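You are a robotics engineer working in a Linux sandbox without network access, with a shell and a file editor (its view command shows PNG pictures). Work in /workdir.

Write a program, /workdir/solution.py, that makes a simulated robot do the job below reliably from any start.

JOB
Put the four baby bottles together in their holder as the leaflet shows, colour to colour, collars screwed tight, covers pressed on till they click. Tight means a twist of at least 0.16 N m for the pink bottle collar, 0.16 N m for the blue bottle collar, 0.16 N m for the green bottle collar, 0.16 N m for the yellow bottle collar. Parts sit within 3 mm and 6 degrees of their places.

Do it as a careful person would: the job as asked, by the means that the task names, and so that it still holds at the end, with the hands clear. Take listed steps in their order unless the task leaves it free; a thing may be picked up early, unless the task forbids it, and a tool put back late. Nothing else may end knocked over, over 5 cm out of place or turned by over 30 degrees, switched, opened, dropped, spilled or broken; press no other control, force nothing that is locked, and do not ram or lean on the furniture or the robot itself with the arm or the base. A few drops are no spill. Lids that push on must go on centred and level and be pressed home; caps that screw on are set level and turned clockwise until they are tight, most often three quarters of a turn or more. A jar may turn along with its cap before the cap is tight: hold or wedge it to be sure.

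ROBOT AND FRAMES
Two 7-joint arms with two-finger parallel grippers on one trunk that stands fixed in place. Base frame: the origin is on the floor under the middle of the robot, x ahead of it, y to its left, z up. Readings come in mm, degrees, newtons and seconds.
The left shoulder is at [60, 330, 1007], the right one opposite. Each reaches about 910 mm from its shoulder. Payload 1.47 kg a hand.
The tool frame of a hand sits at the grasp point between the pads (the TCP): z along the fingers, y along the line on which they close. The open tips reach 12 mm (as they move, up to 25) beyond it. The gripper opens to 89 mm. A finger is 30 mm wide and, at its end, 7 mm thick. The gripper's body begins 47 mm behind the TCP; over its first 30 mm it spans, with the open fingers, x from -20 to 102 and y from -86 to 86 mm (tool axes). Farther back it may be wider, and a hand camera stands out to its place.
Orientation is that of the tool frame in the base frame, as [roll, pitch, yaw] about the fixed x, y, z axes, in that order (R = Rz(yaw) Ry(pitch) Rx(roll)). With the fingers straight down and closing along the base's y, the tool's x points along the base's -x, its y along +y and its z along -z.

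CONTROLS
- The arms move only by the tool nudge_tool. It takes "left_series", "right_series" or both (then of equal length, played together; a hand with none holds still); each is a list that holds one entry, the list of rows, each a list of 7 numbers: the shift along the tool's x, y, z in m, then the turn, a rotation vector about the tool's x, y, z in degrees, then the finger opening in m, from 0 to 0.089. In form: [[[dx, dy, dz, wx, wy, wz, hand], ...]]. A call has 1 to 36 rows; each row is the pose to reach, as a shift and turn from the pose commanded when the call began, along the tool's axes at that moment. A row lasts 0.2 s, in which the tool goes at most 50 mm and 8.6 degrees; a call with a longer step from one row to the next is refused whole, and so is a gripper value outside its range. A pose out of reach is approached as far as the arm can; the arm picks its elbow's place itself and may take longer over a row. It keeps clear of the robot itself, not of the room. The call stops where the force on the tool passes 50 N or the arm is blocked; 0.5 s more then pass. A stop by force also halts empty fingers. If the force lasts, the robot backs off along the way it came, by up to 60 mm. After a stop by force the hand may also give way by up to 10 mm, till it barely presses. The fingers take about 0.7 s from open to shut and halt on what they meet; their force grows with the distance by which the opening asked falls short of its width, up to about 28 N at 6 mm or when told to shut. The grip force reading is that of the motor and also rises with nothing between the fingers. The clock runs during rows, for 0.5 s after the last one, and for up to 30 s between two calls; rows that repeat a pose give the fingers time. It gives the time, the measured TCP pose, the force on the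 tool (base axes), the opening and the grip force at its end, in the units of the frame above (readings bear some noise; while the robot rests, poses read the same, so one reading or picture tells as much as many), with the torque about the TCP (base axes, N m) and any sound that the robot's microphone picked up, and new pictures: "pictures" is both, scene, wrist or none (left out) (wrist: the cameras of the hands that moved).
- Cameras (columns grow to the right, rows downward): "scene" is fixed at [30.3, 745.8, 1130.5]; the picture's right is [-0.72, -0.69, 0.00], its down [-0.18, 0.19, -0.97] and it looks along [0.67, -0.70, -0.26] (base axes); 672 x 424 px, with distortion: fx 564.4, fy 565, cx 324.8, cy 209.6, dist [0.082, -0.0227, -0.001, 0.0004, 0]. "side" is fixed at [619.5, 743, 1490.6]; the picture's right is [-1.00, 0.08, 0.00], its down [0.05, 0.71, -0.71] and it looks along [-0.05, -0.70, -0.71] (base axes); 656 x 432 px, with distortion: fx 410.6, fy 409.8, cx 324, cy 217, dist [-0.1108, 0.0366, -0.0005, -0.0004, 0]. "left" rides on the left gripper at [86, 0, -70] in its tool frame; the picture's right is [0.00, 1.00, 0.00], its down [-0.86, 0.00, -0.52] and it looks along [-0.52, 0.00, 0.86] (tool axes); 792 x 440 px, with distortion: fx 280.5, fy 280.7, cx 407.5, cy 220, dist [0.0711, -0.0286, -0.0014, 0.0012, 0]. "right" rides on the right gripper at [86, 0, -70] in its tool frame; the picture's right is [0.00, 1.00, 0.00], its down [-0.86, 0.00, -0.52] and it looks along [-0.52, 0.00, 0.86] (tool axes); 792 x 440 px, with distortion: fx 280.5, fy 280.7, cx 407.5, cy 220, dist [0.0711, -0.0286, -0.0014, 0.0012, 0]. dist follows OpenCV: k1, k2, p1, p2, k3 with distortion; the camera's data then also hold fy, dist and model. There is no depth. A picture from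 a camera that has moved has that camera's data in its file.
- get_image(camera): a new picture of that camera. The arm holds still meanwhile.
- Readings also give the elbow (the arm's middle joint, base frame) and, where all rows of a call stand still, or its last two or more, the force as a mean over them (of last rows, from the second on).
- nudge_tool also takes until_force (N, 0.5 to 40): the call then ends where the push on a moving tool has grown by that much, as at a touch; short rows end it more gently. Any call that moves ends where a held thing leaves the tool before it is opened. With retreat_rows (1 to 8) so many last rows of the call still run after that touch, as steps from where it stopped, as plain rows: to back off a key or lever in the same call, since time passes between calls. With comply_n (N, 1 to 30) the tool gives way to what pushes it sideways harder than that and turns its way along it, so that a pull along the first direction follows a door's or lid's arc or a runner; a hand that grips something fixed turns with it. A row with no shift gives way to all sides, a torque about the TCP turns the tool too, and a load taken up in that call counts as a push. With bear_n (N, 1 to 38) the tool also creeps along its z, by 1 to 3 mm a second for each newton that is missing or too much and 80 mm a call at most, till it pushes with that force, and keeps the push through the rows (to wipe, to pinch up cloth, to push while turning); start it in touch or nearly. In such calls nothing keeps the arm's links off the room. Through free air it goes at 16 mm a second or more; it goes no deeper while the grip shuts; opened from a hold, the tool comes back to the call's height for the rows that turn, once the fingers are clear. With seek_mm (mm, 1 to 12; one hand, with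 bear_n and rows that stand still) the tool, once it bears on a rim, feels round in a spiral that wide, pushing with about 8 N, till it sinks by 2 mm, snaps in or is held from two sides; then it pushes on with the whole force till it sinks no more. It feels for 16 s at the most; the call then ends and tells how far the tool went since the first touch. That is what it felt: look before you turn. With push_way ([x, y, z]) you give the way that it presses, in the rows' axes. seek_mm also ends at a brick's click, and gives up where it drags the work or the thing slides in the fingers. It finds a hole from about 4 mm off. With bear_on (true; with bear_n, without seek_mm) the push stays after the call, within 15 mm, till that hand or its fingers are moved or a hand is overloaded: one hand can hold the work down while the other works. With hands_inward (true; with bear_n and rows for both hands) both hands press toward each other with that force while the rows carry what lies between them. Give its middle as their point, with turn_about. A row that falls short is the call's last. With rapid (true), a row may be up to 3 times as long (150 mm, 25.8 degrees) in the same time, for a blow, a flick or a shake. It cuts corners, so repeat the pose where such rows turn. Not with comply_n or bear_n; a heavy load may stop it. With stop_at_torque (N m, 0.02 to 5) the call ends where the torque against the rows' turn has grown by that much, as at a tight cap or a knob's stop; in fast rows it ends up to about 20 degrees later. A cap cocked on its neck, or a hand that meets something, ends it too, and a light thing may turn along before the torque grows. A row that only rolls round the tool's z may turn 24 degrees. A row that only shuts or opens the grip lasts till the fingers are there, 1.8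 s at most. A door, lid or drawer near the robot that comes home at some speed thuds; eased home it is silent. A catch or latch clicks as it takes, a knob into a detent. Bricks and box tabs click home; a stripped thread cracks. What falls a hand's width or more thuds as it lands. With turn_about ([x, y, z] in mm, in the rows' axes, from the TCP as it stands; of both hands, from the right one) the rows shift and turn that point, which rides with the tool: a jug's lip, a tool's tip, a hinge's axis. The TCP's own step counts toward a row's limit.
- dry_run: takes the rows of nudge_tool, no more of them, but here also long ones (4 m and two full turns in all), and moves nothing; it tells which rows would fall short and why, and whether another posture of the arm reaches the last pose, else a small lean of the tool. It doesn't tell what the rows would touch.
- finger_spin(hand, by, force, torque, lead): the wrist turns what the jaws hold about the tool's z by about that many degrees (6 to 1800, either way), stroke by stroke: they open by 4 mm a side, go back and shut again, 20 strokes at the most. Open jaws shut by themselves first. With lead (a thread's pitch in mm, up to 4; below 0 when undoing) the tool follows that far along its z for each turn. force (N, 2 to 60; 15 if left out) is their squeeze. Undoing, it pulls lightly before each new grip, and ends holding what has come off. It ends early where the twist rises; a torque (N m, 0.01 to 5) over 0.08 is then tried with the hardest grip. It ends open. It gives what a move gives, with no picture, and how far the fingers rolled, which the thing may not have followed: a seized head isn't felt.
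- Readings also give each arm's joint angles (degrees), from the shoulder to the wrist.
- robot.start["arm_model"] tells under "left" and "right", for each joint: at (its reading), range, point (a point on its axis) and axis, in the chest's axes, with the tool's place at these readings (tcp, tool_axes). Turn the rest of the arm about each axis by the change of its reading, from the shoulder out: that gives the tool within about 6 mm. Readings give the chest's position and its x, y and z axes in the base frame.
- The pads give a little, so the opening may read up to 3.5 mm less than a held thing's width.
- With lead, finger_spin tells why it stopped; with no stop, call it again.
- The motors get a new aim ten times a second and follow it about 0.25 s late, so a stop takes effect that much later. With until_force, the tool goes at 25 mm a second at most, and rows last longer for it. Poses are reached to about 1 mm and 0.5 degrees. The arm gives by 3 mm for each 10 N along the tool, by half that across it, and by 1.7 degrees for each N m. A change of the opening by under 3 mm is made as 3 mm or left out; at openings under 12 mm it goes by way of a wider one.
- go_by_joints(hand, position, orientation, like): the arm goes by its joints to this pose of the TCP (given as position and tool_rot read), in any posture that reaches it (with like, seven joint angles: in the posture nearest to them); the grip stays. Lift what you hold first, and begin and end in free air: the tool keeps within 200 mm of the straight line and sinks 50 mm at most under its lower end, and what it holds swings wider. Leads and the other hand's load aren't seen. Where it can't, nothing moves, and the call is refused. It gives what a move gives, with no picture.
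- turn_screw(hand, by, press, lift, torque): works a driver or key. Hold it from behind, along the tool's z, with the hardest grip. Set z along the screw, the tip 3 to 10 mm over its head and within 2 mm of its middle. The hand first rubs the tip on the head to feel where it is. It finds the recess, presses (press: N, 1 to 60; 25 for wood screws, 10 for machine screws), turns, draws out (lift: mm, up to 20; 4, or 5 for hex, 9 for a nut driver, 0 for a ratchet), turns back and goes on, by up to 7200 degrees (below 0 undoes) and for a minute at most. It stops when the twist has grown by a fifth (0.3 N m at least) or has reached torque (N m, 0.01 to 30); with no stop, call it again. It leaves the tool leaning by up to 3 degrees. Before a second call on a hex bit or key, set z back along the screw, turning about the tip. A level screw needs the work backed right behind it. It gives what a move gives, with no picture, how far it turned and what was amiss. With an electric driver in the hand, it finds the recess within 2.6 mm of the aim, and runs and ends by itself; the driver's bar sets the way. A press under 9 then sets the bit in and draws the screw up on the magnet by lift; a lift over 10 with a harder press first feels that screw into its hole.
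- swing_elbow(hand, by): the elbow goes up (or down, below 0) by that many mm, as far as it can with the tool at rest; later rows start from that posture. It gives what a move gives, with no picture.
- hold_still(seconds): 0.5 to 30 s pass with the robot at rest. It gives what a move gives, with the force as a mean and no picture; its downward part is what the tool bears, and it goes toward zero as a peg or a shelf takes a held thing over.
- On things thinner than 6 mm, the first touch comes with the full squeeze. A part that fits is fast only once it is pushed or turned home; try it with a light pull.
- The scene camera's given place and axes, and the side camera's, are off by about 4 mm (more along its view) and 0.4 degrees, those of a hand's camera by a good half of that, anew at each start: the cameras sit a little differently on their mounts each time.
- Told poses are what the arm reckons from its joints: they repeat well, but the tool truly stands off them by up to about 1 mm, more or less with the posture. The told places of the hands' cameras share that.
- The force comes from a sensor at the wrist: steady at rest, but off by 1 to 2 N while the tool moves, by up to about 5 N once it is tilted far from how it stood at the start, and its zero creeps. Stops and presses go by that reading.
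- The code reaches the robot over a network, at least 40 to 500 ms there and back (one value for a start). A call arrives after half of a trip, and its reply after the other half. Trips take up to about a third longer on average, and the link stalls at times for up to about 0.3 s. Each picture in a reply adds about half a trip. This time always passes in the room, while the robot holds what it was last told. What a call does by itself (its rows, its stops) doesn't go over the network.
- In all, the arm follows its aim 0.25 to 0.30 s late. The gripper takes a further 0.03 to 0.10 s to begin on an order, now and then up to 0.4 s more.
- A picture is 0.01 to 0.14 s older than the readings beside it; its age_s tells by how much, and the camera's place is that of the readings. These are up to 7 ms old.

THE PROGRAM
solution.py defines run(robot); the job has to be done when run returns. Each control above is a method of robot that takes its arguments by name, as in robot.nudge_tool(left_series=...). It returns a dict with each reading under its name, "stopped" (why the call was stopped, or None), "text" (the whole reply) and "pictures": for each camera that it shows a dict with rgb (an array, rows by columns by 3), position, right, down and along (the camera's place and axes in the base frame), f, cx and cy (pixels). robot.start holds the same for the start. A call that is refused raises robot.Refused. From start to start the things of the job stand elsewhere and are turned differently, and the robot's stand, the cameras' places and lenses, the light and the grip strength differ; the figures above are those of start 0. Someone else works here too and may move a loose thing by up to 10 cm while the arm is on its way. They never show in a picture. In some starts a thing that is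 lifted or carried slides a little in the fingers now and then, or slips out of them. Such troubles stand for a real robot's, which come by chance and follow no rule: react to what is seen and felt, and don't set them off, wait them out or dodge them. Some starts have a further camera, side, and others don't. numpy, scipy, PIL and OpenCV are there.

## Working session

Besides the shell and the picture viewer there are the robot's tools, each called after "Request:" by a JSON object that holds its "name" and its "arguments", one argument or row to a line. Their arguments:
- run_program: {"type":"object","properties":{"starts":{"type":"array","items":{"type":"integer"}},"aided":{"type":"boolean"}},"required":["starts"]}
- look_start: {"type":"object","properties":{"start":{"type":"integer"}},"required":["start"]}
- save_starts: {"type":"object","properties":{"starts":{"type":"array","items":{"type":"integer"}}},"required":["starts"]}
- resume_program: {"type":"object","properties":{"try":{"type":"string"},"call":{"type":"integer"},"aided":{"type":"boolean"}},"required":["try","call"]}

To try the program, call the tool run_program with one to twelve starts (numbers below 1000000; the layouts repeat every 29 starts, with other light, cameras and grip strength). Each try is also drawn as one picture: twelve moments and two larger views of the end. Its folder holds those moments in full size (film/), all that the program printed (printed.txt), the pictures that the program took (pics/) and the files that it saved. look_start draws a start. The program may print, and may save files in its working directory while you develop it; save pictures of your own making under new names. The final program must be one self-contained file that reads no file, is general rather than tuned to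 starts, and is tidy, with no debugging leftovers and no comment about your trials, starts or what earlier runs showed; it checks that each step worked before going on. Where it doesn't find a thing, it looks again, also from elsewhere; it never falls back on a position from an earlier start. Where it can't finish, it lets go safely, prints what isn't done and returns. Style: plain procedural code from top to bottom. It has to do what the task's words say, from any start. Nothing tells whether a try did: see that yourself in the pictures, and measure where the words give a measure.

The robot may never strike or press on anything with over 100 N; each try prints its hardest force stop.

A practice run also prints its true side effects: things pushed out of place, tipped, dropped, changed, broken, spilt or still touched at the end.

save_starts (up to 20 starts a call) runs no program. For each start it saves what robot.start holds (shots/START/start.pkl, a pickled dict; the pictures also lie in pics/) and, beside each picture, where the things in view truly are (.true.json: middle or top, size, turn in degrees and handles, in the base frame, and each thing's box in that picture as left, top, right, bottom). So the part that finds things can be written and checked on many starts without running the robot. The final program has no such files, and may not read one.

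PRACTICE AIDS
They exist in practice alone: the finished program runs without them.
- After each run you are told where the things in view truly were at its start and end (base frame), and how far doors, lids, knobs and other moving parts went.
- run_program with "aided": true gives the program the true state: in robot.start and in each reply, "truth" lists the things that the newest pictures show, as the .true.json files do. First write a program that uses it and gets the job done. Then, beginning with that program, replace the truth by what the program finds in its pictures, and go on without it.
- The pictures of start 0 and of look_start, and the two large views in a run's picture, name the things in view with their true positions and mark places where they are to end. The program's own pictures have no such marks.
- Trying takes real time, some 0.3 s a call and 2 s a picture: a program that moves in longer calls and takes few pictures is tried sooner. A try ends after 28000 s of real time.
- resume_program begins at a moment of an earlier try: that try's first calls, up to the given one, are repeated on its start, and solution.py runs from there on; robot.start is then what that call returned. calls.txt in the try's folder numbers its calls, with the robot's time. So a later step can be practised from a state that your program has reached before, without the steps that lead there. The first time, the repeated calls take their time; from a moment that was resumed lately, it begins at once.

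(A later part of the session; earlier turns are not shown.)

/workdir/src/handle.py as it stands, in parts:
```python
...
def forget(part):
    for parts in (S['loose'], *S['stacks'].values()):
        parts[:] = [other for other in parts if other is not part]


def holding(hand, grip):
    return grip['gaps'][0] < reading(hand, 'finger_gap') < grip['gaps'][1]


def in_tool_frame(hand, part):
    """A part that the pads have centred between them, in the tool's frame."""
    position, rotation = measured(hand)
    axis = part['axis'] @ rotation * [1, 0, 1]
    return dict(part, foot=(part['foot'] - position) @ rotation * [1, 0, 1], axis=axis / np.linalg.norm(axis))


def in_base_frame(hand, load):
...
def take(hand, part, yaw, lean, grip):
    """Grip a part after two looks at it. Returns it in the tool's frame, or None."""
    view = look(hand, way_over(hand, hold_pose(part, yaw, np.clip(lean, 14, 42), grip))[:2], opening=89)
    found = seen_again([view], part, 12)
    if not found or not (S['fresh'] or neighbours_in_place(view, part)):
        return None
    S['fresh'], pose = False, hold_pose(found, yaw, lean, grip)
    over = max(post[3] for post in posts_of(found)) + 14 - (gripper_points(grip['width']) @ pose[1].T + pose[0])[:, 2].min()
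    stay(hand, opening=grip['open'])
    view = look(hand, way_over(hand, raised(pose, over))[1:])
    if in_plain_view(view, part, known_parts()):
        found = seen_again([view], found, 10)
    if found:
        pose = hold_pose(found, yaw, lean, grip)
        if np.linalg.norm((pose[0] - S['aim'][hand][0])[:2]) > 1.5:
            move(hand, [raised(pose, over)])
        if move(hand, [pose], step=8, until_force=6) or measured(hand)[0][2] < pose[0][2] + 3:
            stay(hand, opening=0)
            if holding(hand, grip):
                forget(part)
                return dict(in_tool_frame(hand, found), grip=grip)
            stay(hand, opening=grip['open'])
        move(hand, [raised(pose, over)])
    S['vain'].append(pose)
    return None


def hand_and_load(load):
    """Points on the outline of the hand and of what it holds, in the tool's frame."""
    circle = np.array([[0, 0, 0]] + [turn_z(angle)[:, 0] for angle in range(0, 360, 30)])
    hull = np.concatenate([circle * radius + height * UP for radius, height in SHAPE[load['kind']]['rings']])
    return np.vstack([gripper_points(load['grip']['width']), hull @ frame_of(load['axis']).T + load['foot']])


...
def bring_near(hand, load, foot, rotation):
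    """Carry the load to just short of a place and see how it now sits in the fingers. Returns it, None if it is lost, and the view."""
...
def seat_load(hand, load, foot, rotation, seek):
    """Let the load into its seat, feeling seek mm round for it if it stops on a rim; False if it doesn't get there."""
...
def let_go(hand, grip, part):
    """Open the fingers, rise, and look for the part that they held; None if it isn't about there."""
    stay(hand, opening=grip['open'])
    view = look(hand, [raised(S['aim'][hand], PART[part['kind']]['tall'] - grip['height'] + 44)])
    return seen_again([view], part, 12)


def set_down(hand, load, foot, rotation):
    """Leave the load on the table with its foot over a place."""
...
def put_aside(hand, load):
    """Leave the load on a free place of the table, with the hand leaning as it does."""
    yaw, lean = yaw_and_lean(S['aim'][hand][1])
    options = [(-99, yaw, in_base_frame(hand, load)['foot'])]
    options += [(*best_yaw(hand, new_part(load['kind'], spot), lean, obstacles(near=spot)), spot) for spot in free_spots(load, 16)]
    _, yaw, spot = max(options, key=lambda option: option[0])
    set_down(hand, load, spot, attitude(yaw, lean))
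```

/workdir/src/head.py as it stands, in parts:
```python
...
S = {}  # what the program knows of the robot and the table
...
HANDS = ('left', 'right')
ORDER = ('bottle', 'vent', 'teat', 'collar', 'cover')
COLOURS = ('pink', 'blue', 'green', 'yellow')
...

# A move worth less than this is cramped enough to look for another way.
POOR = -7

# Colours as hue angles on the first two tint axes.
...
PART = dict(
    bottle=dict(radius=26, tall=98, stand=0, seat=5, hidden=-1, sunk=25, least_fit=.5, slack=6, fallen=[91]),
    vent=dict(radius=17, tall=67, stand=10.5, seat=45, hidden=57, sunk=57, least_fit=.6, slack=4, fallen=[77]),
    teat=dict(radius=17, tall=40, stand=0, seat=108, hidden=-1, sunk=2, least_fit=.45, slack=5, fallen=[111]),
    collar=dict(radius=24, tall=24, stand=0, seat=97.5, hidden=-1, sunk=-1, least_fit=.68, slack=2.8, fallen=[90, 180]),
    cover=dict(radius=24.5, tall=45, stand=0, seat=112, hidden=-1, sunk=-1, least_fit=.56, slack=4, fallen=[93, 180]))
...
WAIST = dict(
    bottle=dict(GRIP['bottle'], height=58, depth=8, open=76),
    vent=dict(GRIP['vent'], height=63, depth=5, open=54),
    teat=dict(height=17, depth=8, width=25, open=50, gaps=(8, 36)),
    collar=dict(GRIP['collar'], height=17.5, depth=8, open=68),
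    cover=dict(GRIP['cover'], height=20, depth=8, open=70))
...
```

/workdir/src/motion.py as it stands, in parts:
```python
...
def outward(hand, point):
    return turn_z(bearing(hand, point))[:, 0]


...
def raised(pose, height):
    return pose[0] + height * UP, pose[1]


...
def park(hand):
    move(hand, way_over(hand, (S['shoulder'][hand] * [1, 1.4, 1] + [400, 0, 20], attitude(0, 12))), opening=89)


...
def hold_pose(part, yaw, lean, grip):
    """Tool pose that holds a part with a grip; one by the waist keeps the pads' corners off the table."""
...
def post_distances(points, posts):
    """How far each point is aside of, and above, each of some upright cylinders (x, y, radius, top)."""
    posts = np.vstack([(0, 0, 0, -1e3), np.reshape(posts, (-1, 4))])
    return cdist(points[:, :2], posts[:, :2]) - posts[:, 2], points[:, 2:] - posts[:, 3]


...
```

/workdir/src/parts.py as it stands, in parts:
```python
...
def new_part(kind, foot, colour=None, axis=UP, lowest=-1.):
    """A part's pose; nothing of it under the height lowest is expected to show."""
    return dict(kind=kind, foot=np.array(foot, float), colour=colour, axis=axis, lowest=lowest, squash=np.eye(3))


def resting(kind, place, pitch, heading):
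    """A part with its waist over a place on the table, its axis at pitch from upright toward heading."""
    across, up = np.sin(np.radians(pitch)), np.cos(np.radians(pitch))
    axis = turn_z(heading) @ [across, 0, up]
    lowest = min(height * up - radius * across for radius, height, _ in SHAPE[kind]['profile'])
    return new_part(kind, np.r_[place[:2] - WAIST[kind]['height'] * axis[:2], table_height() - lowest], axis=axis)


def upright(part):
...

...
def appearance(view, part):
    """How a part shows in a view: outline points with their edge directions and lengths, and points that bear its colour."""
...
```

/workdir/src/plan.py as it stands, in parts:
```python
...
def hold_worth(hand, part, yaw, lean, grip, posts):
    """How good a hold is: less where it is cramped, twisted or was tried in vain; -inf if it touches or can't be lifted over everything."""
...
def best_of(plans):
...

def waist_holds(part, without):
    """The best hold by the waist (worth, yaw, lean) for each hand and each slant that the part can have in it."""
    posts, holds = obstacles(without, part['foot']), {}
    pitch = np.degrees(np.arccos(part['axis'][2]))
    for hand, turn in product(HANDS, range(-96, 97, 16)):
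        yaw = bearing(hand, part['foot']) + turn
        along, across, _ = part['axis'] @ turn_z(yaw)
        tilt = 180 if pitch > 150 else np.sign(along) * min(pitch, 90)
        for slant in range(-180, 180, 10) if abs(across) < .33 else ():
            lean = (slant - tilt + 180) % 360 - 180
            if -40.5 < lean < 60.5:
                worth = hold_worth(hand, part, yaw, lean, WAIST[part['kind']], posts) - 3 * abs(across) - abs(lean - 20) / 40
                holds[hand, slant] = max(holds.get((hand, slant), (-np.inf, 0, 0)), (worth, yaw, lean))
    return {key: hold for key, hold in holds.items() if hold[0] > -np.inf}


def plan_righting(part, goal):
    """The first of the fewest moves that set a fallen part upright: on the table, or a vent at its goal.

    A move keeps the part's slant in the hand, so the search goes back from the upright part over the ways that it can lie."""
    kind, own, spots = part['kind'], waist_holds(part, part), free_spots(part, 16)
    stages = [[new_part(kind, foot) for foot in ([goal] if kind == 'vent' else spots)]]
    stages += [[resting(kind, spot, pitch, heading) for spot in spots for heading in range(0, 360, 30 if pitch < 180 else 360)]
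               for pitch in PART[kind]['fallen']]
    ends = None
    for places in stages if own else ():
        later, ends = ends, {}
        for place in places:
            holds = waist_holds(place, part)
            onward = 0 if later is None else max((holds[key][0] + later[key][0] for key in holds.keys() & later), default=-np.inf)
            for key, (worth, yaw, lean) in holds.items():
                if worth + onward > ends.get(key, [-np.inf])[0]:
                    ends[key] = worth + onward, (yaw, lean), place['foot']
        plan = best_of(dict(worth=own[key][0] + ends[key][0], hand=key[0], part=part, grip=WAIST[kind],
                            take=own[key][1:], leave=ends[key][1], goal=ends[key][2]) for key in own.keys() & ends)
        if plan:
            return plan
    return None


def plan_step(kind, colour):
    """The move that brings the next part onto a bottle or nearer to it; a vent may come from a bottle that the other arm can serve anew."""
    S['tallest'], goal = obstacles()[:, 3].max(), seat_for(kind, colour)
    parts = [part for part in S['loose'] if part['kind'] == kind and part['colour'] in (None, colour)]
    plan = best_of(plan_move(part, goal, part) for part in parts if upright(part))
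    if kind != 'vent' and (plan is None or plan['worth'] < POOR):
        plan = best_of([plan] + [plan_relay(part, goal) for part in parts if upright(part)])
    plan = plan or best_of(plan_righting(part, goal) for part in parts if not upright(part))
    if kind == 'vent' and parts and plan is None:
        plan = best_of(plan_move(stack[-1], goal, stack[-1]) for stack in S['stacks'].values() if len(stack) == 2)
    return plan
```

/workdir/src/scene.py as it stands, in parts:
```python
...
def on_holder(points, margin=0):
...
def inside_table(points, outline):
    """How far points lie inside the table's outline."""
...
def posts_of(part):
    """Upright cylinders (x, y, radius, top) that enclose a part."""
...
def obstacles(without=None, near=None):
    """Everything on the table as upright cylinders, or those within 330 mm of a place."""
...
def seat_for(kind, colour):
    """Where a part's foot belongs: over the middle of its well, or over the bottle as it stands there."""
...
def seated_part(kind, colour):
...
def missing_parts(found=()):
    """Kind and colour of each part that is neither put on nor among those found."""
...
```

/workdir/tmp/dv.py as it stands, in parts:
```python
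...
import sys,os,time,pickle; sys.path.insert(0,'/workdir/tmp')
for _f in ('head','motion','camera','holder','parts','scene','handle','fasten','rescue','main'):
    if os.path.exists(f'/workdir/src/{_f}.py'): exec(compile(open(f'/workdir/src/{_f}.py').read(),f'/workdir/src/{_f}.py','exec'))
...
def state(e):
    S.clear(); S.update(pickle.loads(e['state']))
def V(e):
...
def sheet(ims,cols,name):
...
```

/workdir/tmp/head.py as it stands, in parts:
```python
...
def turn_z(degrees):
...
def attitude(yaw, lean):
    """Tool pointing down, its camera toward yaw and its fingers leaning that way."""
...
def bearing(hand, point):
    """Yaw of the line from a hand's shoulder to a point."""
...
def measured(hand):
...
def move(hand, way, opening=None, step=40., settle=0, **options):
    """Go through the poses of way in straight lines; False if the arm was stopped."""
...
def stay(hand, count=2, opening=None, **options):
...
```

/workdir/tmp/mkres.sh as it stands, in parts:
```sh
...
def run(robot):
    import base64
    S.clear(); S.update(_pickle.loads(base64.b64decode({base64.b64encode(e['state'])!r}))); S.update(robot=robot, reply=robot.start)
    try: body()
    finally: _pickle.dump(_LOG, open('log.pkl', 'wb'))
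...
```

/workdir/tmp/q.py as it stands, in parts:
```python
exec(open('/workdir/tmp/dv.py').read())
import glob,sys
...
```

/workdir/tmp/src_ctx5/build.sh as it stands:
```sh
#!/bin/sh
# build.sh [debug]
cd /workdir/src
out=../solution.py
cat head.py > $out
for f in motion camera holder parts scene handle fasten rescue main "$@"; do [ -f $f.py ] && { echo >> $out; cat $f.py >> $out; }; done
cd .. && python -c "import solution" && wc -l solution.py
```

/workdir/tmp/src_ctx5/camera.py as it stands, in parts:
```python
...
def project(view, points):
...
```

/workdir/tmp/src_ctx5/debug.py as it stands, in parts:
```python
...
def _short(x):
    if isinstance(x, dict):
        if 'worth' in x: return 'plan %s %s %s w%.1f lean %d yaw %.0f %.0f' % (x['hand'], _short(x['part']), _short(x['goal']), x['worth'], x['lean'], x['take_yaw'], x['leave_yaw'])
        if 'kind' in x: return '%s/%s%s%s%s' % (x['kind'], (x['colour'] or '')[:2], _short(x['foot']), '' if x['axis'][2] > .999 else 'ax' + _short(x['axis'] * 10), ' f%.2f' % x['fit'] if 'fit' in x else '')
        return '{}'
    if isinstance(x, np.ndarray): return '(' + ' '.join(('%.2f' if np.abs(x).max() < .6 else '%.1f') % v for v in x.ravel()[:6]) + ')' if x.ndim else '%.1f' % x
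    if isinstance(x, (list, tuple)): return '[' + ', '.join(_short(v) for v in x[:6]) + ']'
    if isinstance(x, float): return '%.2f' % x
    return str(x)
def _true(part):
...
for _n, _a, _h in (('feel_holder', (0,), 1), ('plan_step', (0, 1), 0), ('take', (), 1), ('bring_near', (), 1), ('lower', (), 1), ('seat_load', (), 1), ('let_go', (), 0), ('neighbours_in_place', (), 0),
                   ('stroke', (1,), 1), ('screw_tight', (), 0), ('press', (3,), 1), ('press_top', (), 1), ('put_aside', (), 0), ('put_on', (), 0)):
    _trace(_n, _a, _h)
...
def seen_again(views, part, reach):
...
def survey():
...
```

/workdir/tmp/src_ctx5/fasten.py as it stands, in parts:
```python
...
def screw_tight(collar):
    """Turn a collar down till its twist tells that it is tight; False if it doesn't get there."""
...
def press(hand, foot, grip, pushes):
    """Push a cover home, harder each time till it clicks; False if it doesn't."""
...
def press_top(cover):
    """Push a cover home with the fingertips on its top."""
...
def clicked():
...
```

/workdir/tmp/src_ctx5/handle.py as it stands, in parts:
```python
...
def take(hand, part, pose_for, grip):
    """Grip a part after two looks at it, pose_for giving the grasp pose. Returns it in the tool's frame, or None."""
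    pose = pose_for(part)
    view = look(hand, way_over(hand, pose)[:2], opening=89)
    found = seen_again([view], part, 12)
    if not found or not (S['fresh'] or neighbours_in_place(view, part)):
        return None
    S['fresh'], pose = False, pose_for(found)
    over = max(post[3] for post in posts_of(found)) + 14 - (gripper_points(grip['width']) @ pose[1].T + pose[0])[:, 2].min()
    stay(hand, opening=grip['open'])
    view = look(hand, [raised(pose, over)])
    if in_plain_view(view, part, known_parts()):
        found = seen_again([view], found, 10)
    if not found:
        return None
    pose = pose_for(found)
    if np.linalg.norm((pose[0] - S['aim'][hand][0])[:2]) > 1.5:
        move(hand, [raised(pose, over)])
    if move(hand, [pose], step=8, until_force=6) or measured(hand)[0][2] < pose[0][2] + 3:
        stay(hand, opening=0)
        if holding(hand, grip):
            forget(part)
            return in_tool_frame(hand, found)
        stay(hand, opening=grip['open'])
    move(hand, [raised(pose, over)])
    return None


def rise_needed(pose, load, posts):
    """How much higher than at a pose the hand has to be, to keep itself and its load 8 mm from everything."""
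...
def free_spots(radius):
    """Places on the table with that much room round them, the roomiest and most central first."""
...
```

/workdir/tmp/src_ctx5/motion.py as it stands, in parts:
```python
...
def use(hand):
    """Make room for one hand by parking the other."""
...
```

```bash
cd /workdir && python - <<'EOF'
def sub(f, a, b, n=1):
    p=f'/workdir/src/{f}.py'; s=open(p).read()
    assert s.count(a)>=1, (f, a)
    assert n!=1 or s.count(a)==1, (f, a, s.count(a))
    open(p,'w').write(s.replace(a,b))
sub('handle', '''    position, rotation = measured(hand)
    axis = part['axis'] @ rotation * [1, 0, 1]
    return dict(part, foot=(part['foot'] - position) @ rotation * [1, 0, 1], axis=axis / np.linalg.norm(axis))
''', '''    position, rotation = measured(hand)
    axis, height = part['axis'] @ rotation * [1, 0, 1], part['grip']['height']
    axis /= np.linalg.norm(axis)
    return dict(part, foot=(part['foot'] + height * part['axis'] - position) @ rotation * [1, 0, 1] - height * axis, axis=axis)
''')
s=open('/workdir/src/handle.py').read()
a=s.index("    if found:\n        pose = hold_pose(found"); b=s.index('def hand_and_load')
s=s[:a]+'''    if not found:
        return None
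    pose = hold_pose(found, yaw, lean, grip)
    if np.linalg.norm((pose[0] - S['aim'][hand][0])[:2]) > 1.5:
        move(hand, [raised(pose, over)])
    if move(hand, [pose], step=8, until_force=6) or measured(hand)[0][2] < pose[0][2] + 3:
        stay(hand, opening=0)
        if holding(hand, grip):
            forget(part)
            return in_tool_frame(hand, dict(found, grip=grip))
        stay(hand, opening=grip['open'])
    move(hand, [raised(pose, over)])
    return None


'''+s[b:]
open('/workdir/src/handle.py','w').write(s)

s=open('/workdir/src/plan.py').read()
a=s.index('def waist_holds'); b=s.index('def plan_step')
s=s[:a]+'''def waist_holds(part, without):
    """The best hold by the waist (worth, yaw, lean) for each hand and each slant that the part can have in it."""
    posts, pitch, holds = obstacles(without, part['foot']), np.degrees(np.arccos(part['axis'][2])), {}
    for hand, turn, slant in product(HANDS, range(-96, 97, 16), range(-180, 180, 10)):
        yaw = bearing(hand, part['foot']) + turn
        along, across, _ = part['axis'] @ turn_z(yaw)
        lean = (slant - (180 if pitch > 150 else np.sign(along) * min(pitch, 90)) + 180) % 360 - 180
        if abs(across) < .33 and -40 <= lean <= 60:
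            worth = hold_worth(hand, part, yaw, lean, WAIST[part['kind']], posts) - 3 * abs(across) - abs(lean - 20) / 40
            if worth > holds.get((hand, slant), [-np.inf])[0]:
                holds[hand, slant] = worth, yaw, lean
    return holds


def has_room(part, without):
    posts = np.array(posts_of(part))
    room = np.minimum(post_distances(posts, obstacles(without))[0].min(1), inside_table(posts, S['outline']))
    return np.all(room > posts[:, 2] + 8)


def plan_righting(part, goal):
    """The first of the fewest moves that set a fallen part upright: on the table, or a vent at its goal.

    A move keeps the part's slant in the hand, so the search goes back from the upright part over the ways that it can lie."""
    kind, own, spots = part['kind'], waist_holds(part, part), free_spots(part, 16)
    later = None
    for pitch in [0] + PART[kind]['fallen']:
        places = [resting(kind, spot, pitch, heading) for spot in spots for heading in range(0, 360, 30 if pitch % 180 else 360)]
        places = [new_part(kind, goal)] if (kind, pitch) == ('vent', 0) else [place for place in places if has_room(place, part)]
        ends = {}
        for place in places:
            holds = waist_holds(place, part)
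            onward = max((holds[key][0] + later[key][0] for key in holds.keys() & later), default=-np.inf) if pitch else 0
            for key, (worth, yaw, lean) in holds.items():
                if worth + onward > ends.get(key, [-np.inf])[0]:
                    ends[key] = worth + onward, (yaw, lean), place['foot']
        plans = [dict(worth=own[key][0] + ends[key][0], hand=key[0], part=part, grip=WAIST[kind],
                      take=own[key][1:], leave=ends[key][1], goal=ends[key][2]) for key in own.keys() & ends]
        if plans:
            return best_of(plans)
        later = ends
    return None


'''+s[b:]
open('/workdir/src/plan.py','w').write(s)
EOF
cat > src/main.py <<'EOF'

# ---------------------------------------------------------------- the job

def seat_on(hand, load, colour, rotation):
    """Carry the load to a bottle and let it into its seat. Returns the seat, or None once the load is lost or put aside."""
    kind, stack = load['kind'], S['stacks'][colour]
    for seek in (5, 8, 8):
        seat = seat_for(kind, colour)
        load, view = bring_near(hand, load, seat, rotation)
        if load is None:
            return None
        if len(stack) > 1:
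            below = seen_again([view], stack[-1], 5)
            if below is None:
                break
            seat[:2] += (below['foot'] - seat)[:2] / 2
        if seat_load(hand, load, seat, rotation, seek):
            return seat
    put_aside(hand, load)
    return None


def put_on(hand, load, colour, rotation):
    """Put the load on a bottle and check it. False if the table may now be otherwise than noted."""
    S['heard'] = ''
    seat = seat_on(hand, load, colour, rotation)
    if seat is None:
        return False
    kind, grip = load['kind'], load['grip']
    part = seated_part(kind, colour)
    if kind == 'cover' and (clicked() or press(hand, seat, grip, (20, 27))):
        part['fast'] = True
    found = let_go(hand, grip, dict(part, foot=seat))
    miss = np.linalg.norm(found['foot'] - seat) if found else np.inf
    if kind == 'teat' and 1.7 + S['tries'][kind, colour] / 2 < miss < 12:
        S['loose'].append(found)
        return True
    S['stacks'][colour].append(found if miss < 6 else part)
    return miss < 6


def carry_out(plan, colour):
    """Make a planned move. False if the table may now be otherwise than noted."""
    hand = plan['hand']
    use(hand)
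    S['load'] = take(hand, plan['part'], *plan['take'], plan['grip'])
    if S['load'] is None:
        S['vain'].append(hold_pose(plan['part'], *plan['take'], plan['grip']))
    elif on_holder(plan['goal']):
        return put_on(hand, S['load'], colour, attitude(*plan['leave']))
    else:
        set_down(hand, S['load'], plan['goal'], attitude(*plan['leave']))
    return False


def fasten(stack):
    """Screw down or press home a bottle's top part, unless that is done."""
    top = stack[-1]
    if top['kind'] == 'collar' and 'fast' not in top:
        top['fast'] = screw_tight(top)
    if top['kind'] == 'cover' and 'fast' not in top:
        top['fast'] = press_top(top)


def open_steps():
    """The steps that are due in the leaflet's order: those tried least first, then the bottle farthest from such parts."""
    def distance(kind, colour):
        return sum(np.linalg.norm(part['foot'] - seat_for(kind, colour)) for part in S['loose'] if part['kind'] == kind)

    steps = [(kind, colour) for kind in ORDER for colour, stack in S['stacks'].items()
             if len(stack) == ORDER.index(kind) and S['tries'][kind, colour] < MOST_TRIES]
    return sorted((step for step in steps if step[0] == steps[0][0]), key=lambda step: (S['tries'][step], -distance(*step)))


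def next_move(steps):
    """The first of the steps with a good plan, else the one with the best; the plan is None if none has any."""
    options = []
    for step in steps:
        options.append((step, plan_step(*step)))
        if options[-1][1] and options[-1][1]['worth'] > POOR:
            break
    return max(options, key=lambda option: option[1]['worth'] if option[1] else -np.inf)


def assemble():
    S['tries'] = dict.fromkeys(product(ORDER, COLOURS), 0)
    as_noted = False
    while True:
        if not as_noted:
            survey()
        for stack in filter(None, S['stacks'].values()):
            fasten(stack)
        if not open_steps():
            return
        step, plan = next_move(open_steps())
        S['tries'][step] += 1 if plan else MOST_TRIES / 2
        as_noted = bool(plan) and carry_out(plan, step[1])


def unfold(hand):
    """Bring an arm into the posture that it works in, with its camera facing outward."""
    orientation = Rot.from_matrix(attitude(0, 12)).as_euler('xyz', degrees=True).tolist()
    for ahead, wider in ((440, 1.2), (400, 1.4), (480, 1.)):
        home = S['shoulder'][hand] * [1, wider, 1] + [ahead, 0, 20]
        try:
            S['reply'] = S['robot'].go_by_joints(hand=hand, position=home.tolist(), orientation=orientation, like=[0, 0, 0, 120, 0, 50, 0])
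        except S['robot'].Refused:
            continue
        S['aim'][hand], S['free_height'] = measured(hand), home[2] - 40
        return True
    return False


def clear_away():
    """Set down or let go of whatever the working hand holds, and park it."""
    hand = S['busy']
    if S['opening'][hand] == 0:
        put_aside(hand, S['load'])
    stay(hand, opening=max(S['opening'][hand], 64))
    park(hand)


def undone():
    missing = [f'{colour} bottle: {", ".join(ORDER[len(stack):])} not put on' for colour, stack in S['stacks'].items() if len(stack) < len(ORDER)]
    return missing + [f'{colour} {part["kind"]}: not known to be {"tight" if part["kind"] == "collar" else "clicked home"}'
                      for colour, stack in S['stacks'].items() for part in stack[3:] if not part.get('fast')]


def run(robot):
    S.clear()
    S.update(robot=robot, reply=robot.start, heard='', busy=None, aim={}, white={}, loose=[], vain=[],
             stacks={colour: [] for colour in COLOURS}, opening=dict.fromkeys(HANDS, 89), agreed=dict.fromkeys(HANDS, 1),
             bias=dict.fromkeys(HANDS, np.zeros(3)), zero=dict.fromkeys(HANDS, np.zeros(3)), mount=dict.fromkeys(HANDS, np.zeros(6)),
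             shoulder={hand: np.add(robot.start['chest position'], robot.start['arm_model'][hand]['point'][0]) for hand in HANDS})
    if not all(map(unfold, HANDS)):
        print('Not done - the arms could not take up their working posture.')
        return
    if not all(map(meet_holder, HANDS)):
        clear_away()
        print('Not done - the holder was not found.')
        return
    for _ in range(2):
        if missing_parts():
            try:
                assemble()
            except robot.Refused as refusal:
                print('A move was refused:', refusal)
            clear_away()
    print('Not done - ' + '; '.join(undone()) if undone() else 'All four bottles are put together.')
EOF
python - <<'EOF'
def sub(p, a, b):
    s=open(p).read(); assert s.count(a)==1,(p,a,s.count(a)); open(p,'w').write(s.replace(a,b))
sub('/workdir/src/head.py', "# A move worth less than this is cramped enough to look for another way.\nPOOR = -7\n", "# A move worth less than POOR is cramped enough to look for another way; a step is left after so many moves.\nPOOR, MOST_TRIES = -7, 8\n")
sub('/workdir/src/build.sh', 'scene handle fasten rescue main', 'scene plan handle fasten main')
sub('/workdir/tmp/dv.py', "'scene','handle','fasten','rescue','main'", "'scene','plan','handle','fasten','main'")
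sub('/workdir/tmp/dv.py', "S.clear(); S.update(pickle.loads(e['state']))", "S.clear(); S.update(pickle.loads(e['state'])); S.setdefault('vain',[])\n    if 'clutter' in S: S.setdefault('fixtures',S['clutter'])")
sub('/workdir/tmp/mkres.sh', "S.update(robot=robot, reply=robot.start)", "S.update(robot=robot, reply=robot.start); S.setdefault('vain', []); S.setdefault('fixtures', S.get('clutter')); S['tries'] = dict.fromkeys(product(ORDER, COLOURS), 0)")
sub('/workdir/src/debug.py', "'plan %s %s %s w%.1f lean %d yaw %.0f %.0f' % (x['hand'], _short(x['part']), _short(x['goal']), x['worth'], x['lean'], x['take_yaw'], x['leave_yaw'])", "'plan %s %s %s w%.1f take %.0f/%.0f leave %.0f/%.0f' % (x['hand'], _short(x['part']), _short(x['goal']), x['worth'], *x['take'], *x['leave'])")
sub('/workdir/src/debug.py', "('put_aside', (), 0), ('put_on', (), 0)", "('set_down', (2,), 0), ('put_aside', (), 0), ('put_on', (), 0)")
EOF
src/build.sh debug; cat tmp/q.py; grep -h "DROP" runs/027_start5*/trace.txt | head -60; grep SURVEY runs/027_start5*/trace.txt | cut -c1-120
```

```text
1449 solution.py
exec(open('/workdir/tmp/dv.py').read())
import glob,sys
out=[]
runs=sorted(glob.glob('runs/02[56]_start*'))[int(sys.argv[1])::2]
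for run in runs:
    L=load(run[5:]); idx=[i for i,e in enumerate(L) if e['tag']=='look_at/survey'][::8]
    for i in idx[:3]:
        state(L[i+7]); vs=[V(e) for e in L[i:i+8]]
        for c in COLOURS:
            n=len(S['stacks'][c]); row=[]
            if run.endswith('48') and c=='green' and i>122: continue
            for k in ORDER:
                p=home_in([for_kind(v,k) for v in vs],seated_part(k,c),6,np.eye(3)); row.append(merit(p))
                if k=='bottle': t=tint_of(vs,p); st=t[:2]@turn_z(HUE[c])[:2,0]
            out.append((n,c,row,st))
pickle.dump(out,open(f'tmp/st{sys.argv[1]}.pkl','wb'))
DROP bottle yellow (738.4 310.4 847.6)
DROP bottle green (630.8 250.3 812.9)
DROP vent yellow (732.3 -101.2 785.6)
DROP vent green (750.5 -28.2 785.7)
DROP vent green (731.3 -104.3 786.4)
DROP teat yellow (654.5 31.0 769.8)
DROP teat blue (673.1 118.6 778.8)
DROP teat pink (663.8 66.1 767.6)
DROP collar pink (639.9 144.9 813.2)
DROP collar green (585.9 -25.9 759.0)
DROP cover pink (664.4 -24.3 779.1)
DROP cover blue (624.8 -3.5 794.5)
DROP cover green (629.7 -65.3 799.3)
DROP bottle yellow (745.7 311.8 847.1)
DROP bottle green (626.3 272.1 774.8)
DROP bottle blue (698.7 177.7 777.9)
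DROP bottle pink (698.1 294.3 778.5)
DROP vent yellow (719.8 -54.5 785.5)
DROP vent green (790.6 -117.2 812.4)
DROP vent green (725.8 -61.4 785.7)
DROP teat yellow (668.9 -25.8 795.5)
DROP teat blue (687.2 123.7 822.5)
DROP teat pink (662.0 124.3 842.9)
DROP collar pink (686.1 202.5 847.0)
DROP collar blue (609.3 210.6 846.1)
DROP collar green (700.9 33.8 830.9)
DROP cover pink (708.2 202.4 849.1)
DROP cover blue (606.3 -64.8 769.0)
DROP cover green (667.8 -25.4 818.4)
DROP bottle blue (629.8 374.3 748.1)
DROP vent yellow (720.4 -76.6 814.1)
DROP vent green (745.6 -24.4 850.8)
DROP vent green (717.0 -7.2 834.9)
DROP teat yellow (686.2 24.1 807.8)
DROP teat blue (656.6 150.9 772.9)
DROP teat pink (688.6 232.3 813.8)
DROP collar pink (621.5 128.9 788.2)
DROP collar blue (679.0 169.2 823.5)
DROP cover pink (684.1 97.1 811.1)
DROP cover blue (681.5 96.3 833.2)
DROP cover green (641.0 -59.5 806.9)
DROP bottle blue (636.7 376.4 750.1)
DROP bottle pink (736.1 288.6 779.7)
DROP vent yellow (775.6 -97.6 813.9)
DROP vent green (719.6 -36.1 831.2)
DROP vent green (720.1 22.9 847.9)
DROP teat yellow (683.9 -5.6 808.7)
DROP teat blue (653.9 194.1 763.9)
DROP teat pink (680.0 163.1 780.9)
DROP collar pink (567.8 89.5 774.8)
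DROP collar blue (673.5 172.7 817.8)
DROP collar green (674.8 62.3 831.8)
DROP cover pink (666.4 -8.9 795.4)
DROP cover blue (632.7 22.9 813.6)
DROP cover green (658.9 -36.8 814.4)
runs/027_start55/trace.txt:26 83 SURVEY pic 16 cpu 25 20 loose of 20 {'pink': 0, 'blue': 0, 'green': 0, 'yellow': 0} hol
runs/027_start55/trace.txt:44 156 SURVEY pic 28 cpu 21 18 loose of 20 {'pink': 0, 'blue': 0, 'green': 0, 'yellow': 0} ho
runs/027_start55/trace.txt:82 273 SURVEY pic 47 cpu 20 15 loose of 18 {'pink': 1, 'blue': 1, 'green': 0, 'yellow': 0} ho
runs/027_start55/trace.txt:133 407 SURVEY pic 71 cpu 20 12 loose of 18 {'pink': 1, 'blue': 1, 'green': 0, 'yellow': 0} h
runs/027_start55/trace.txt:151 474 SURVEY pic 82 cpu 20 12 loose of 18 {'pink': 1, 'blue': 1, 'green': 0, 'yellow': 0} h
runs/027_start55/trace.txt:177 559 SURVEY pic 96 cpu 19 10 loose of 18 {'pink': 1, 'blue': 1, 'green': 0, 'yellow': 0} h
runs/027_start55/trace.txt:211 664 SURVEY pic 113 cpu 18 8 loose of 18 {'pink': 1, 'blue': 1, 'green': 0, 'yellow': 0} h
runs/027_start56/trace.txt:26 88 SURVEY pic 16 cpu 25 20 loose of 20 {'pink': 0, 'blue': 0, 'green': 0, 'yellow': 0} hol
runs/027_start56/trace.txt:60 204 SURVEY pic 34 cpu 19 17 loose of 20 {'pink': 0, 'blue': 0, 'green': 0, 'yellow': 0} ho
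runs/027_start56/trace.txt:78 274 SURVEY pic 45 cpu 20 17 loose of 20 {'pink': 0, 'blue': 0, 'green': 0, 'yellow': 0} ho
runs/027_start56/trace.txt:136 431 SURVEY pic 71 cpu 22 12 loose of 20 {'pink': 0, 'blue': 0, 'green': 0, 'yellow': 0} h
runs/027_start56/trace.txt:155 508 SURVEY pic 83 cpu 18 13 loose of 20 {'pink': 0, 'blue': 0, 'green': 0, 'yellow': 0} h
runs/027_start56/trace.txt:176 584 SURVEY pic 96 cpu 19 12 loose of 20 {'pink': 0, 'blue': 0, 'green': 0, 'yellow': 0} h
runs/027_start56/trace.txt:193 650 SURVEY pic 107 cpu 19 13 loose of 20 {'pink': 0, 'blue': 0, 'green': 0, 'yellow': 0} 
runs/027_start56/trace.txt:226 759 SURVEY pic 124 cpu 19 11 loose of 20 {'pink': 0, 'blue': 0, 'green': 0, 'yellow': 0} 
runs/027_start57/trace.txt:26 86 SURVEY pic 16 cpu 26 20 loose of 20 {'pink': 0, 'blue': 0, 'green': 0, 'yellow': 0} hol
runs/027_start57/trace.txt:74 239 SURVEY pic 39 cpu 21 17 loose of 17 {'pink': 1, 'blue': 0, 'green': 1, 'yellow': 1} ho
runs/027_start57/trace.txt:132 392 SURVEY pic 65 cpu 21 12 loose of 16 {'pink': 1, 'blue': 0, 'green': 1, 'yellow': 2} h
runs/027_start57/trace.txt:164 497 SURVEY pic 81 cpu 19 11 loose of 16 {'pink': 1, 'blue': 0, 'green': 1, 'yellow': 2} h
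runs/027_start57/trace.txt:179 559 SURVEY pic 91 cpu 17 11 loose of 16 {'pink': 1, 'blue': 0, 'green': 1, 'yellow': 2} h
runs/027_start57/trace.txt:188 604 SURVEY pic 99 cpu 18 11 loose of 16 {'pink': 1, 'blue': 0, 'green': 1, 'yellow': 2} h
runs/027_start57/trace.txt:222 718 SURVEY pic 116 cpu 18 10 loose of 16 {'pink': 1, 'blue': 0, 'green': 1, 'yellow': 2} 
runs/027_start58/trace.txt:26 91 SURVEY pic 16 cpu 26 20 loose of 20 {'pink': 0, 'blue': 0, 'green': 0, 'yellow': 0} hol
runs/027_start58/trace.txt:72 243 SURVEY pic 38 cpu 21 18 loose of 18 {'pink': 0, 'blue': 0, 'green': 1, 'yellow': 1} ho
runs/027_start58/trace.txt:130 404 SURVEY pic 64 cpu 21 14 loose of 18 {'pink': 0, 'blue': 0, 'green': 1, 'yellow': 1} h
runs/027_start58/trace.txt:164 515 SURVEY pic 81 cpu 18 12 loose of 18 {'pink': 0, 'blue': 0, 'green': 1, 'yellow': 1} h
runs/027_start58/trace.txt:183 592 SURVEY pic 93 cpu 19 11 loose of 18 {'pink': 0, 'blue': 0, 'green': 1, 'yellow': 1} h
runs/027_start58/trace.txt:209 689 SURVEY pic 107 cpu 18 9 loose of 18 {'pink': 0, 'blue': 0, 'green': 1, 'yellow': 1} h
```

```bash
cd /workdir && cat > tmp/r1.py <<'EOF'
exec(open('/workdir/tmp/dv.py').read())
exec(open('/workdir/src/debug.py').read().split('def _trace')[0])
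import sys
def resurvey(L, i, fixtures=True):
    state(L[i+7])
    if fixtures: S['fixtures']=pickle.loads(L[16]['state'])['clutter']
    else: S.pop('fixtures',None)
    vs=iter([V(e) for e in L[i:i+8]])
    globals()['look_at']=lambda *a: next(vs)
    S['truth']=sum((e['truth'] or [] for e in L[i:i+8]),[])
    t=time.process_time(); survey(); print('survey cpu %.0f'%(time.process_time()-t), {c:len(s) for c,s in S['stacks'].items()}, 'missing', missing_parts(S['loose']))
if __name__=='__main__':
  for run in sys.argv[1:]:
    L=load(run); i=[i for i,e in enumerate(L) if e['tag']=='look_at/survey'][-8]
    resurvey(L,i)
    pickle.dump(dict(S),open(f'tmp/s_{run}.pkl','wb'))
    for p in S['loose']: print('  ',_short(p),_true(p))
    print('  true tilted:',sorted({(t['name'],tuple(np.round(t['centre'],-1).astype(int).tolist()),round(t['tilt'],-1)) for t in S['truth'] if t['tilt']>20}))
EOF
export OMP_NUM_THREADS=1; (python tmp/r1.py 027_start55 027_start57 > tmp/a.txt 2>&1 &) ; python tmp/r1.py 027_start56 027_start58 > tmp/b.txt 2>&1; sleep 45; cat tmp/a.txt tmp/b.txt
```

```text
Traceback (most recent call last):
  File "/workdir/tmp/r1.py", line 15, in <module>
    resurvey(L,i)
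    ~~~~~~~~^^^^^
  File "/workdir/tmp/r1.py", line 11, in resurvey
    t=time.process_time(); survey(); print('survey cpu %.0f'%(time.process_time()-t), {c:len(s) for c,s in S['stacks'].items()}, 'missing', missing_parts(S['loose']))
                           ~~~~~~^^
  File "/workdir/src/scene.py", line 196, in survey
    S['clutter'] = S['clutter'][post_distances(S['clutter'], on_table)[0].min(1) > 10]
                                ~~~~~~~~~~~~~~^^^^^^^^^^^^^^^^^^^^^^^^
  File "/workdir/src/motion.py", line 172, in post_distances
    return cdist(points[:, :2], posts[:, :2]) - posts[:, 2], points[:, 2:] - posts[:, 3]
                                                             ~~~~~~~~~~~~~~^~~~~~~~~~~~~
ValueError: operands could not be broadcast together with shapes (1285,2) (52,) 
Traceback (most recent call last):
  File "/workdir/tmp/r1.py", line 15, in <module>
    resurvey(L,i)
    ~~~~~~~~^^^^^
  File "/workdir/tmp/r1.py", line 11, in resurvey
    t=time.process_time(); survey(); print('survey cpu %.0f'%(time.process_time()-t), {c:len(s) for c,s in S['stacks'].items()}, 'missing', missing_parts(S['loose']))
                           ~~~~~~^^
  File "/workdir/src/scene.py", line 196, in survey
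    S['clutter'] = S['clutter'][post_distances(S['clutter'], on_table)[0].min(1) > 10]
                                ~~~~~~~~~~~~~~^^^^^^^^^^^^^^^^^^^^^^^^
  File "/workdir/src/motion.py", line 172, in post_distances
    return cdist(points[:, :2], posts[:, :2]) - posts[:, 2], points[:, 2:] - posts[:, 3]
                                                             ~~~~~~~~~~~~~~^~~~~~~~~~~~~
ValueError: operands could not be broadcast together with shapes (1394,2) (60,) 
```

```bash
cd /workdir && sed -i 's/points\[:, 2:\] - posts\[:, 3\]/points[:, 2:3] - posts[:, 3]/' src/motion.py && export OMP_NUM_THREADS=1; python tmp/r1.py 027_start55 027_start57 > tmp/a.txt 2>&1 & python tmp/r1.py 027_start56 027_start58 > tmp/b.txt 2>&1; wait; cat tmp/a.txt tmp/b.txt
```

```text
survey cpu 314 {'pink': 1, 'blue': 1, 'green': 0, 'yellow': 0} missing [('collar', 'pink'), ('cover', 'green'), ('bottle', 'yellow'), ('vent', None)]
   teat/(668.0 248.3 740.9) f1.03 
   vent/(808.5 -232.2 751.4) f1.36 
   teat/(673.2 118.6 740.9) f1.00 
   teat/(663.5 67.0 740.9) f0.99 
   cover/ye(666.5 -191.2 740.9) f1.12 
   collar/gr(582.9 -34.2 740.9) f1.27 
   collar/ye(555.3 141.1 740.9) f1.27 
   cover/pi(648.5 44.0 766.2)ax(-8.8 -4.7 -0.5) f0.91 
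   vent/(828.6 -130.8 744.8)ax(-9.5 2.0 2.2) f0.94 
   vent/(808.5 -103.8 744.8)ax(-8.3 5.2 2.2) f0.89 
   bottle/gr(585.6 196.0 768.6)ax(7.2 -6.9 -0.2) f0.69 
   teat/(629.0 121.2 758.8)ax(-6.2 -6.9 -3.6) f0.62 
   cover/bl(672.8 18.9 766.2)ax(1.0 -9.9 -0.5) f0.76 
   collar/bl(871.1 -39.9 764.7)ax(-1.7 -9.8 0.0) f0.71 
  true tilted: []
survey cpu 236 {'pink': 1, 'blue': 0, 'green': 1, 'yellow': 2} missing [('vent', None), ('teat', None)]
   teat/(654.6 145.9 740.0) f1.03  T(-1.4 -1.1 0.0) t0
   vent/(788.9 -203.4 750.5) f1.36  T(-1.1 -1.4 0.0) t0
   collar/ye(579.5 152.6 740.0) f1.31 
   bottle/bl(634.2 355.3 740.0) f0.92  T(-1.8 -1.7 0.0) t0
   cover/ye(623.6 -214.1 740.0) f0.95 
   teat/(681.2 5.1 740.0) f0.52  T(-0.8 -0.9 0.0) t0
   collar/pi(610.4 102.5 740.0) f1.22  T(-0.6 -1.5 0.0) t0
   cover/bl(653.2 71.9 785.0)ax(0.0 0.0 -10.0) f0.97  T(-0.8 -1.1 0.5) t180
   cover/gr(665.6 -38.5 785.0)ax(0.0 0.0 -10.0) f0.91 
   collar/gr(576.8 -22.7 740.0) f1.01 
   teat/(610.1 197.8 757.9)ax(9.0 -2.6 -3.6) f0.64  T(0.1 -1.3 -0.3) t111
   cover/pi(597.2 21.9 765.3)ax(8.1 5.9 -0.5) f0.79  T(0.4 -0.9 1.2) t93
   collar/bl(868.7 -27.3 763.8)ax(-1.0 -9.9 0.0) f0.73  T(218.4 -249.3 1.8) t142
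   vent/(624.3 -34.8 743.9)ax(-5.4 8.1 2.2) f0.64  T(-1.0 -0.7 0.4) t77
  true tilted: [('blue bottle collar', (650, 210, 760), 140), ('blue teat cover', (650, 70, 760), 180), ('bottle teat', (630, 190, 750), 110), ('bottle teat', (660, 20, 750), 110), ('pink teat cover', (620, 40, 760), 90), ('vent tube', (340, -250, 10), 80), ('vent tube', (410, -280, 10), 80), ('vent tube', (610, -10, 750), 80)]
survey cpu 308 {'pink': 0, 'blue': 0, 'green': 0, 'yellow': 0} missing [('cover', 'pink'), ('bottle', 'blue'), ('bottle', 'yellow'), ('vent', None)]
   vent/(803.3 -207.9 751.3) f1.34 
   cover/ye(656.5 -223.4 740.8) f1.08 
   collar/ye(552.4 153.7 740.8) f1.28 
   bottle/pi(702.1 291.9 740.8) f0.74 
   bottle/gr(643.6 168.1 740.8) f0.72 
   teat/(682.3 144.5 740.8) f0.61 
   collar/bl(610.7 205.2 740.8) f0.88 
   teat/(662.6 116.9 740.8) f0.50 
   collar/pi(655.8 259.8 740.8) f0.70 
   teat/(669.8 4.3 758.7)ax(5.2 7.7 -3.6) f0.83 
   cover/bl(569.2 20.7 785.8)ax(0.0 0.0 -10.0) f0.99 
   cover/gr(680.7 -73.7 785.8)ax(0.0 0.0 -10.0) f0.92 
   teat/(601.2 59.2 758.7)ax(-4.7 8.1 -3.6) f0.67 
   collar/gr(642.5 78.2 765.0)ax(0.0 0.0 -10.0) f1.01 
   vent/(859.6 -89.8 744.7)ax(-9.5 -2.0 2.2) f0.86 
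   vent/(695.7 -123.8 744.7)ax(9.2 3.3 2.2) f0.77 
  true tilted: []
survey cpu 242 {'pink': 0, 'blue': 0, 'green': 1, 'yellow': 1} missing [('collar', 'blue'), ('vent', None), ('teat', None), ('vent', None), ('teat', None)]
   teat/(630.2 80.9 741.8) f0.95  T(0.2 0.9 1.8) t0
   vent/(796.2 -178.1 752.3) f1.13  T(2.2 -0.1 1.8) t0
   cover/ye(650.6 -225.7 741.8) f0.95 
   collar/ye(558.5 142.8 741.8) f1.08 
   teat/(653.1 194.7 741.8) f0.71  T(1.1 0.7 1.8) t0
   collar/pi(567.0 88.7 741.8) f1.04  T(1.0 -0.3 1.8) t0
   bottle/pi(734.1 310.4 741.8) f0.65  T(3.1 -0.6 1.8) t0
   bottle/bl(639.9 358.9 741.8) f0.60  T(0.9 -0.1 1.8) t0
   collar/gr(594.1 29.2 741.8) f0.72 
   cover/pi(600.3 -143.2 767.1)ax(1.0 9.9 -0.5) f0.80  T(-0.3 0.2 2.0) t93
   vent/(693.2 52.6 745.7)ax(-3.7 -9.0 2.2) f0.77  T(-0.0 -0.7 2.2) t77
   cover/gr(620.4 -31.2 767.1)ax(3.1 9.5 -0.5) f0.68 
   cover/bl(510.4 -73.9 767.1)ax(9.1 4.1 -0.5) f0.67  T(-0.1 2.3 2.0) t93
  true tilted: [('blue bottle collar', (670, 160, 760), 40), ('blue teat cover', (530, -70, 760), 90), ('bottle teat', (660, 30, 750), 110), ('pink teat cover', (600, -120, 760), 90), ('vent tube', (680, 20, 750), 80), ('vent tube', (780, -70, 770), 180)]
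```

```bash
cd /workdir && cat > tmp/r2.py <<'EOF'
exec(open('/workdir/tmp/dv.py').read())
ims=[]
for run in sys.argv[1:]:
    L=load(run); i=[i for i,e in enumerate(L) if e['tag']=='look_at/survey'][-8]
    S.clear(); S.update(pickle.load(open(f'tmp/s_{run}.pkl','rb')))
    for e in L[i:i+8]:
        if e['hand']!='right' : continue
        v=V(e); im=v['rgb'].copy()
        for p in S['loose']:
            for q in project(v,appearance(v,p)[0]): cv2.circle(im,tuple((q*8).round().astype(int)),6,(0,255,0) if upright(p) else (255,0,0),-1,cv2.LINE_AA,3)
        for c in S['fixtures']:
            q=project(v,np.r_[c[:2],740]); cv2.circle(im,tuple((q*8).round().astype(int)),5,(255,0,255),-1,cv2.LINE_AA,3)
        ims.append(im)
sheet(ims[0::4]+ims[3::4],2,'tmp/o.png')
EOF
python tmp/r2.py 027_start55 027_start56
```

```text
(no output)
```

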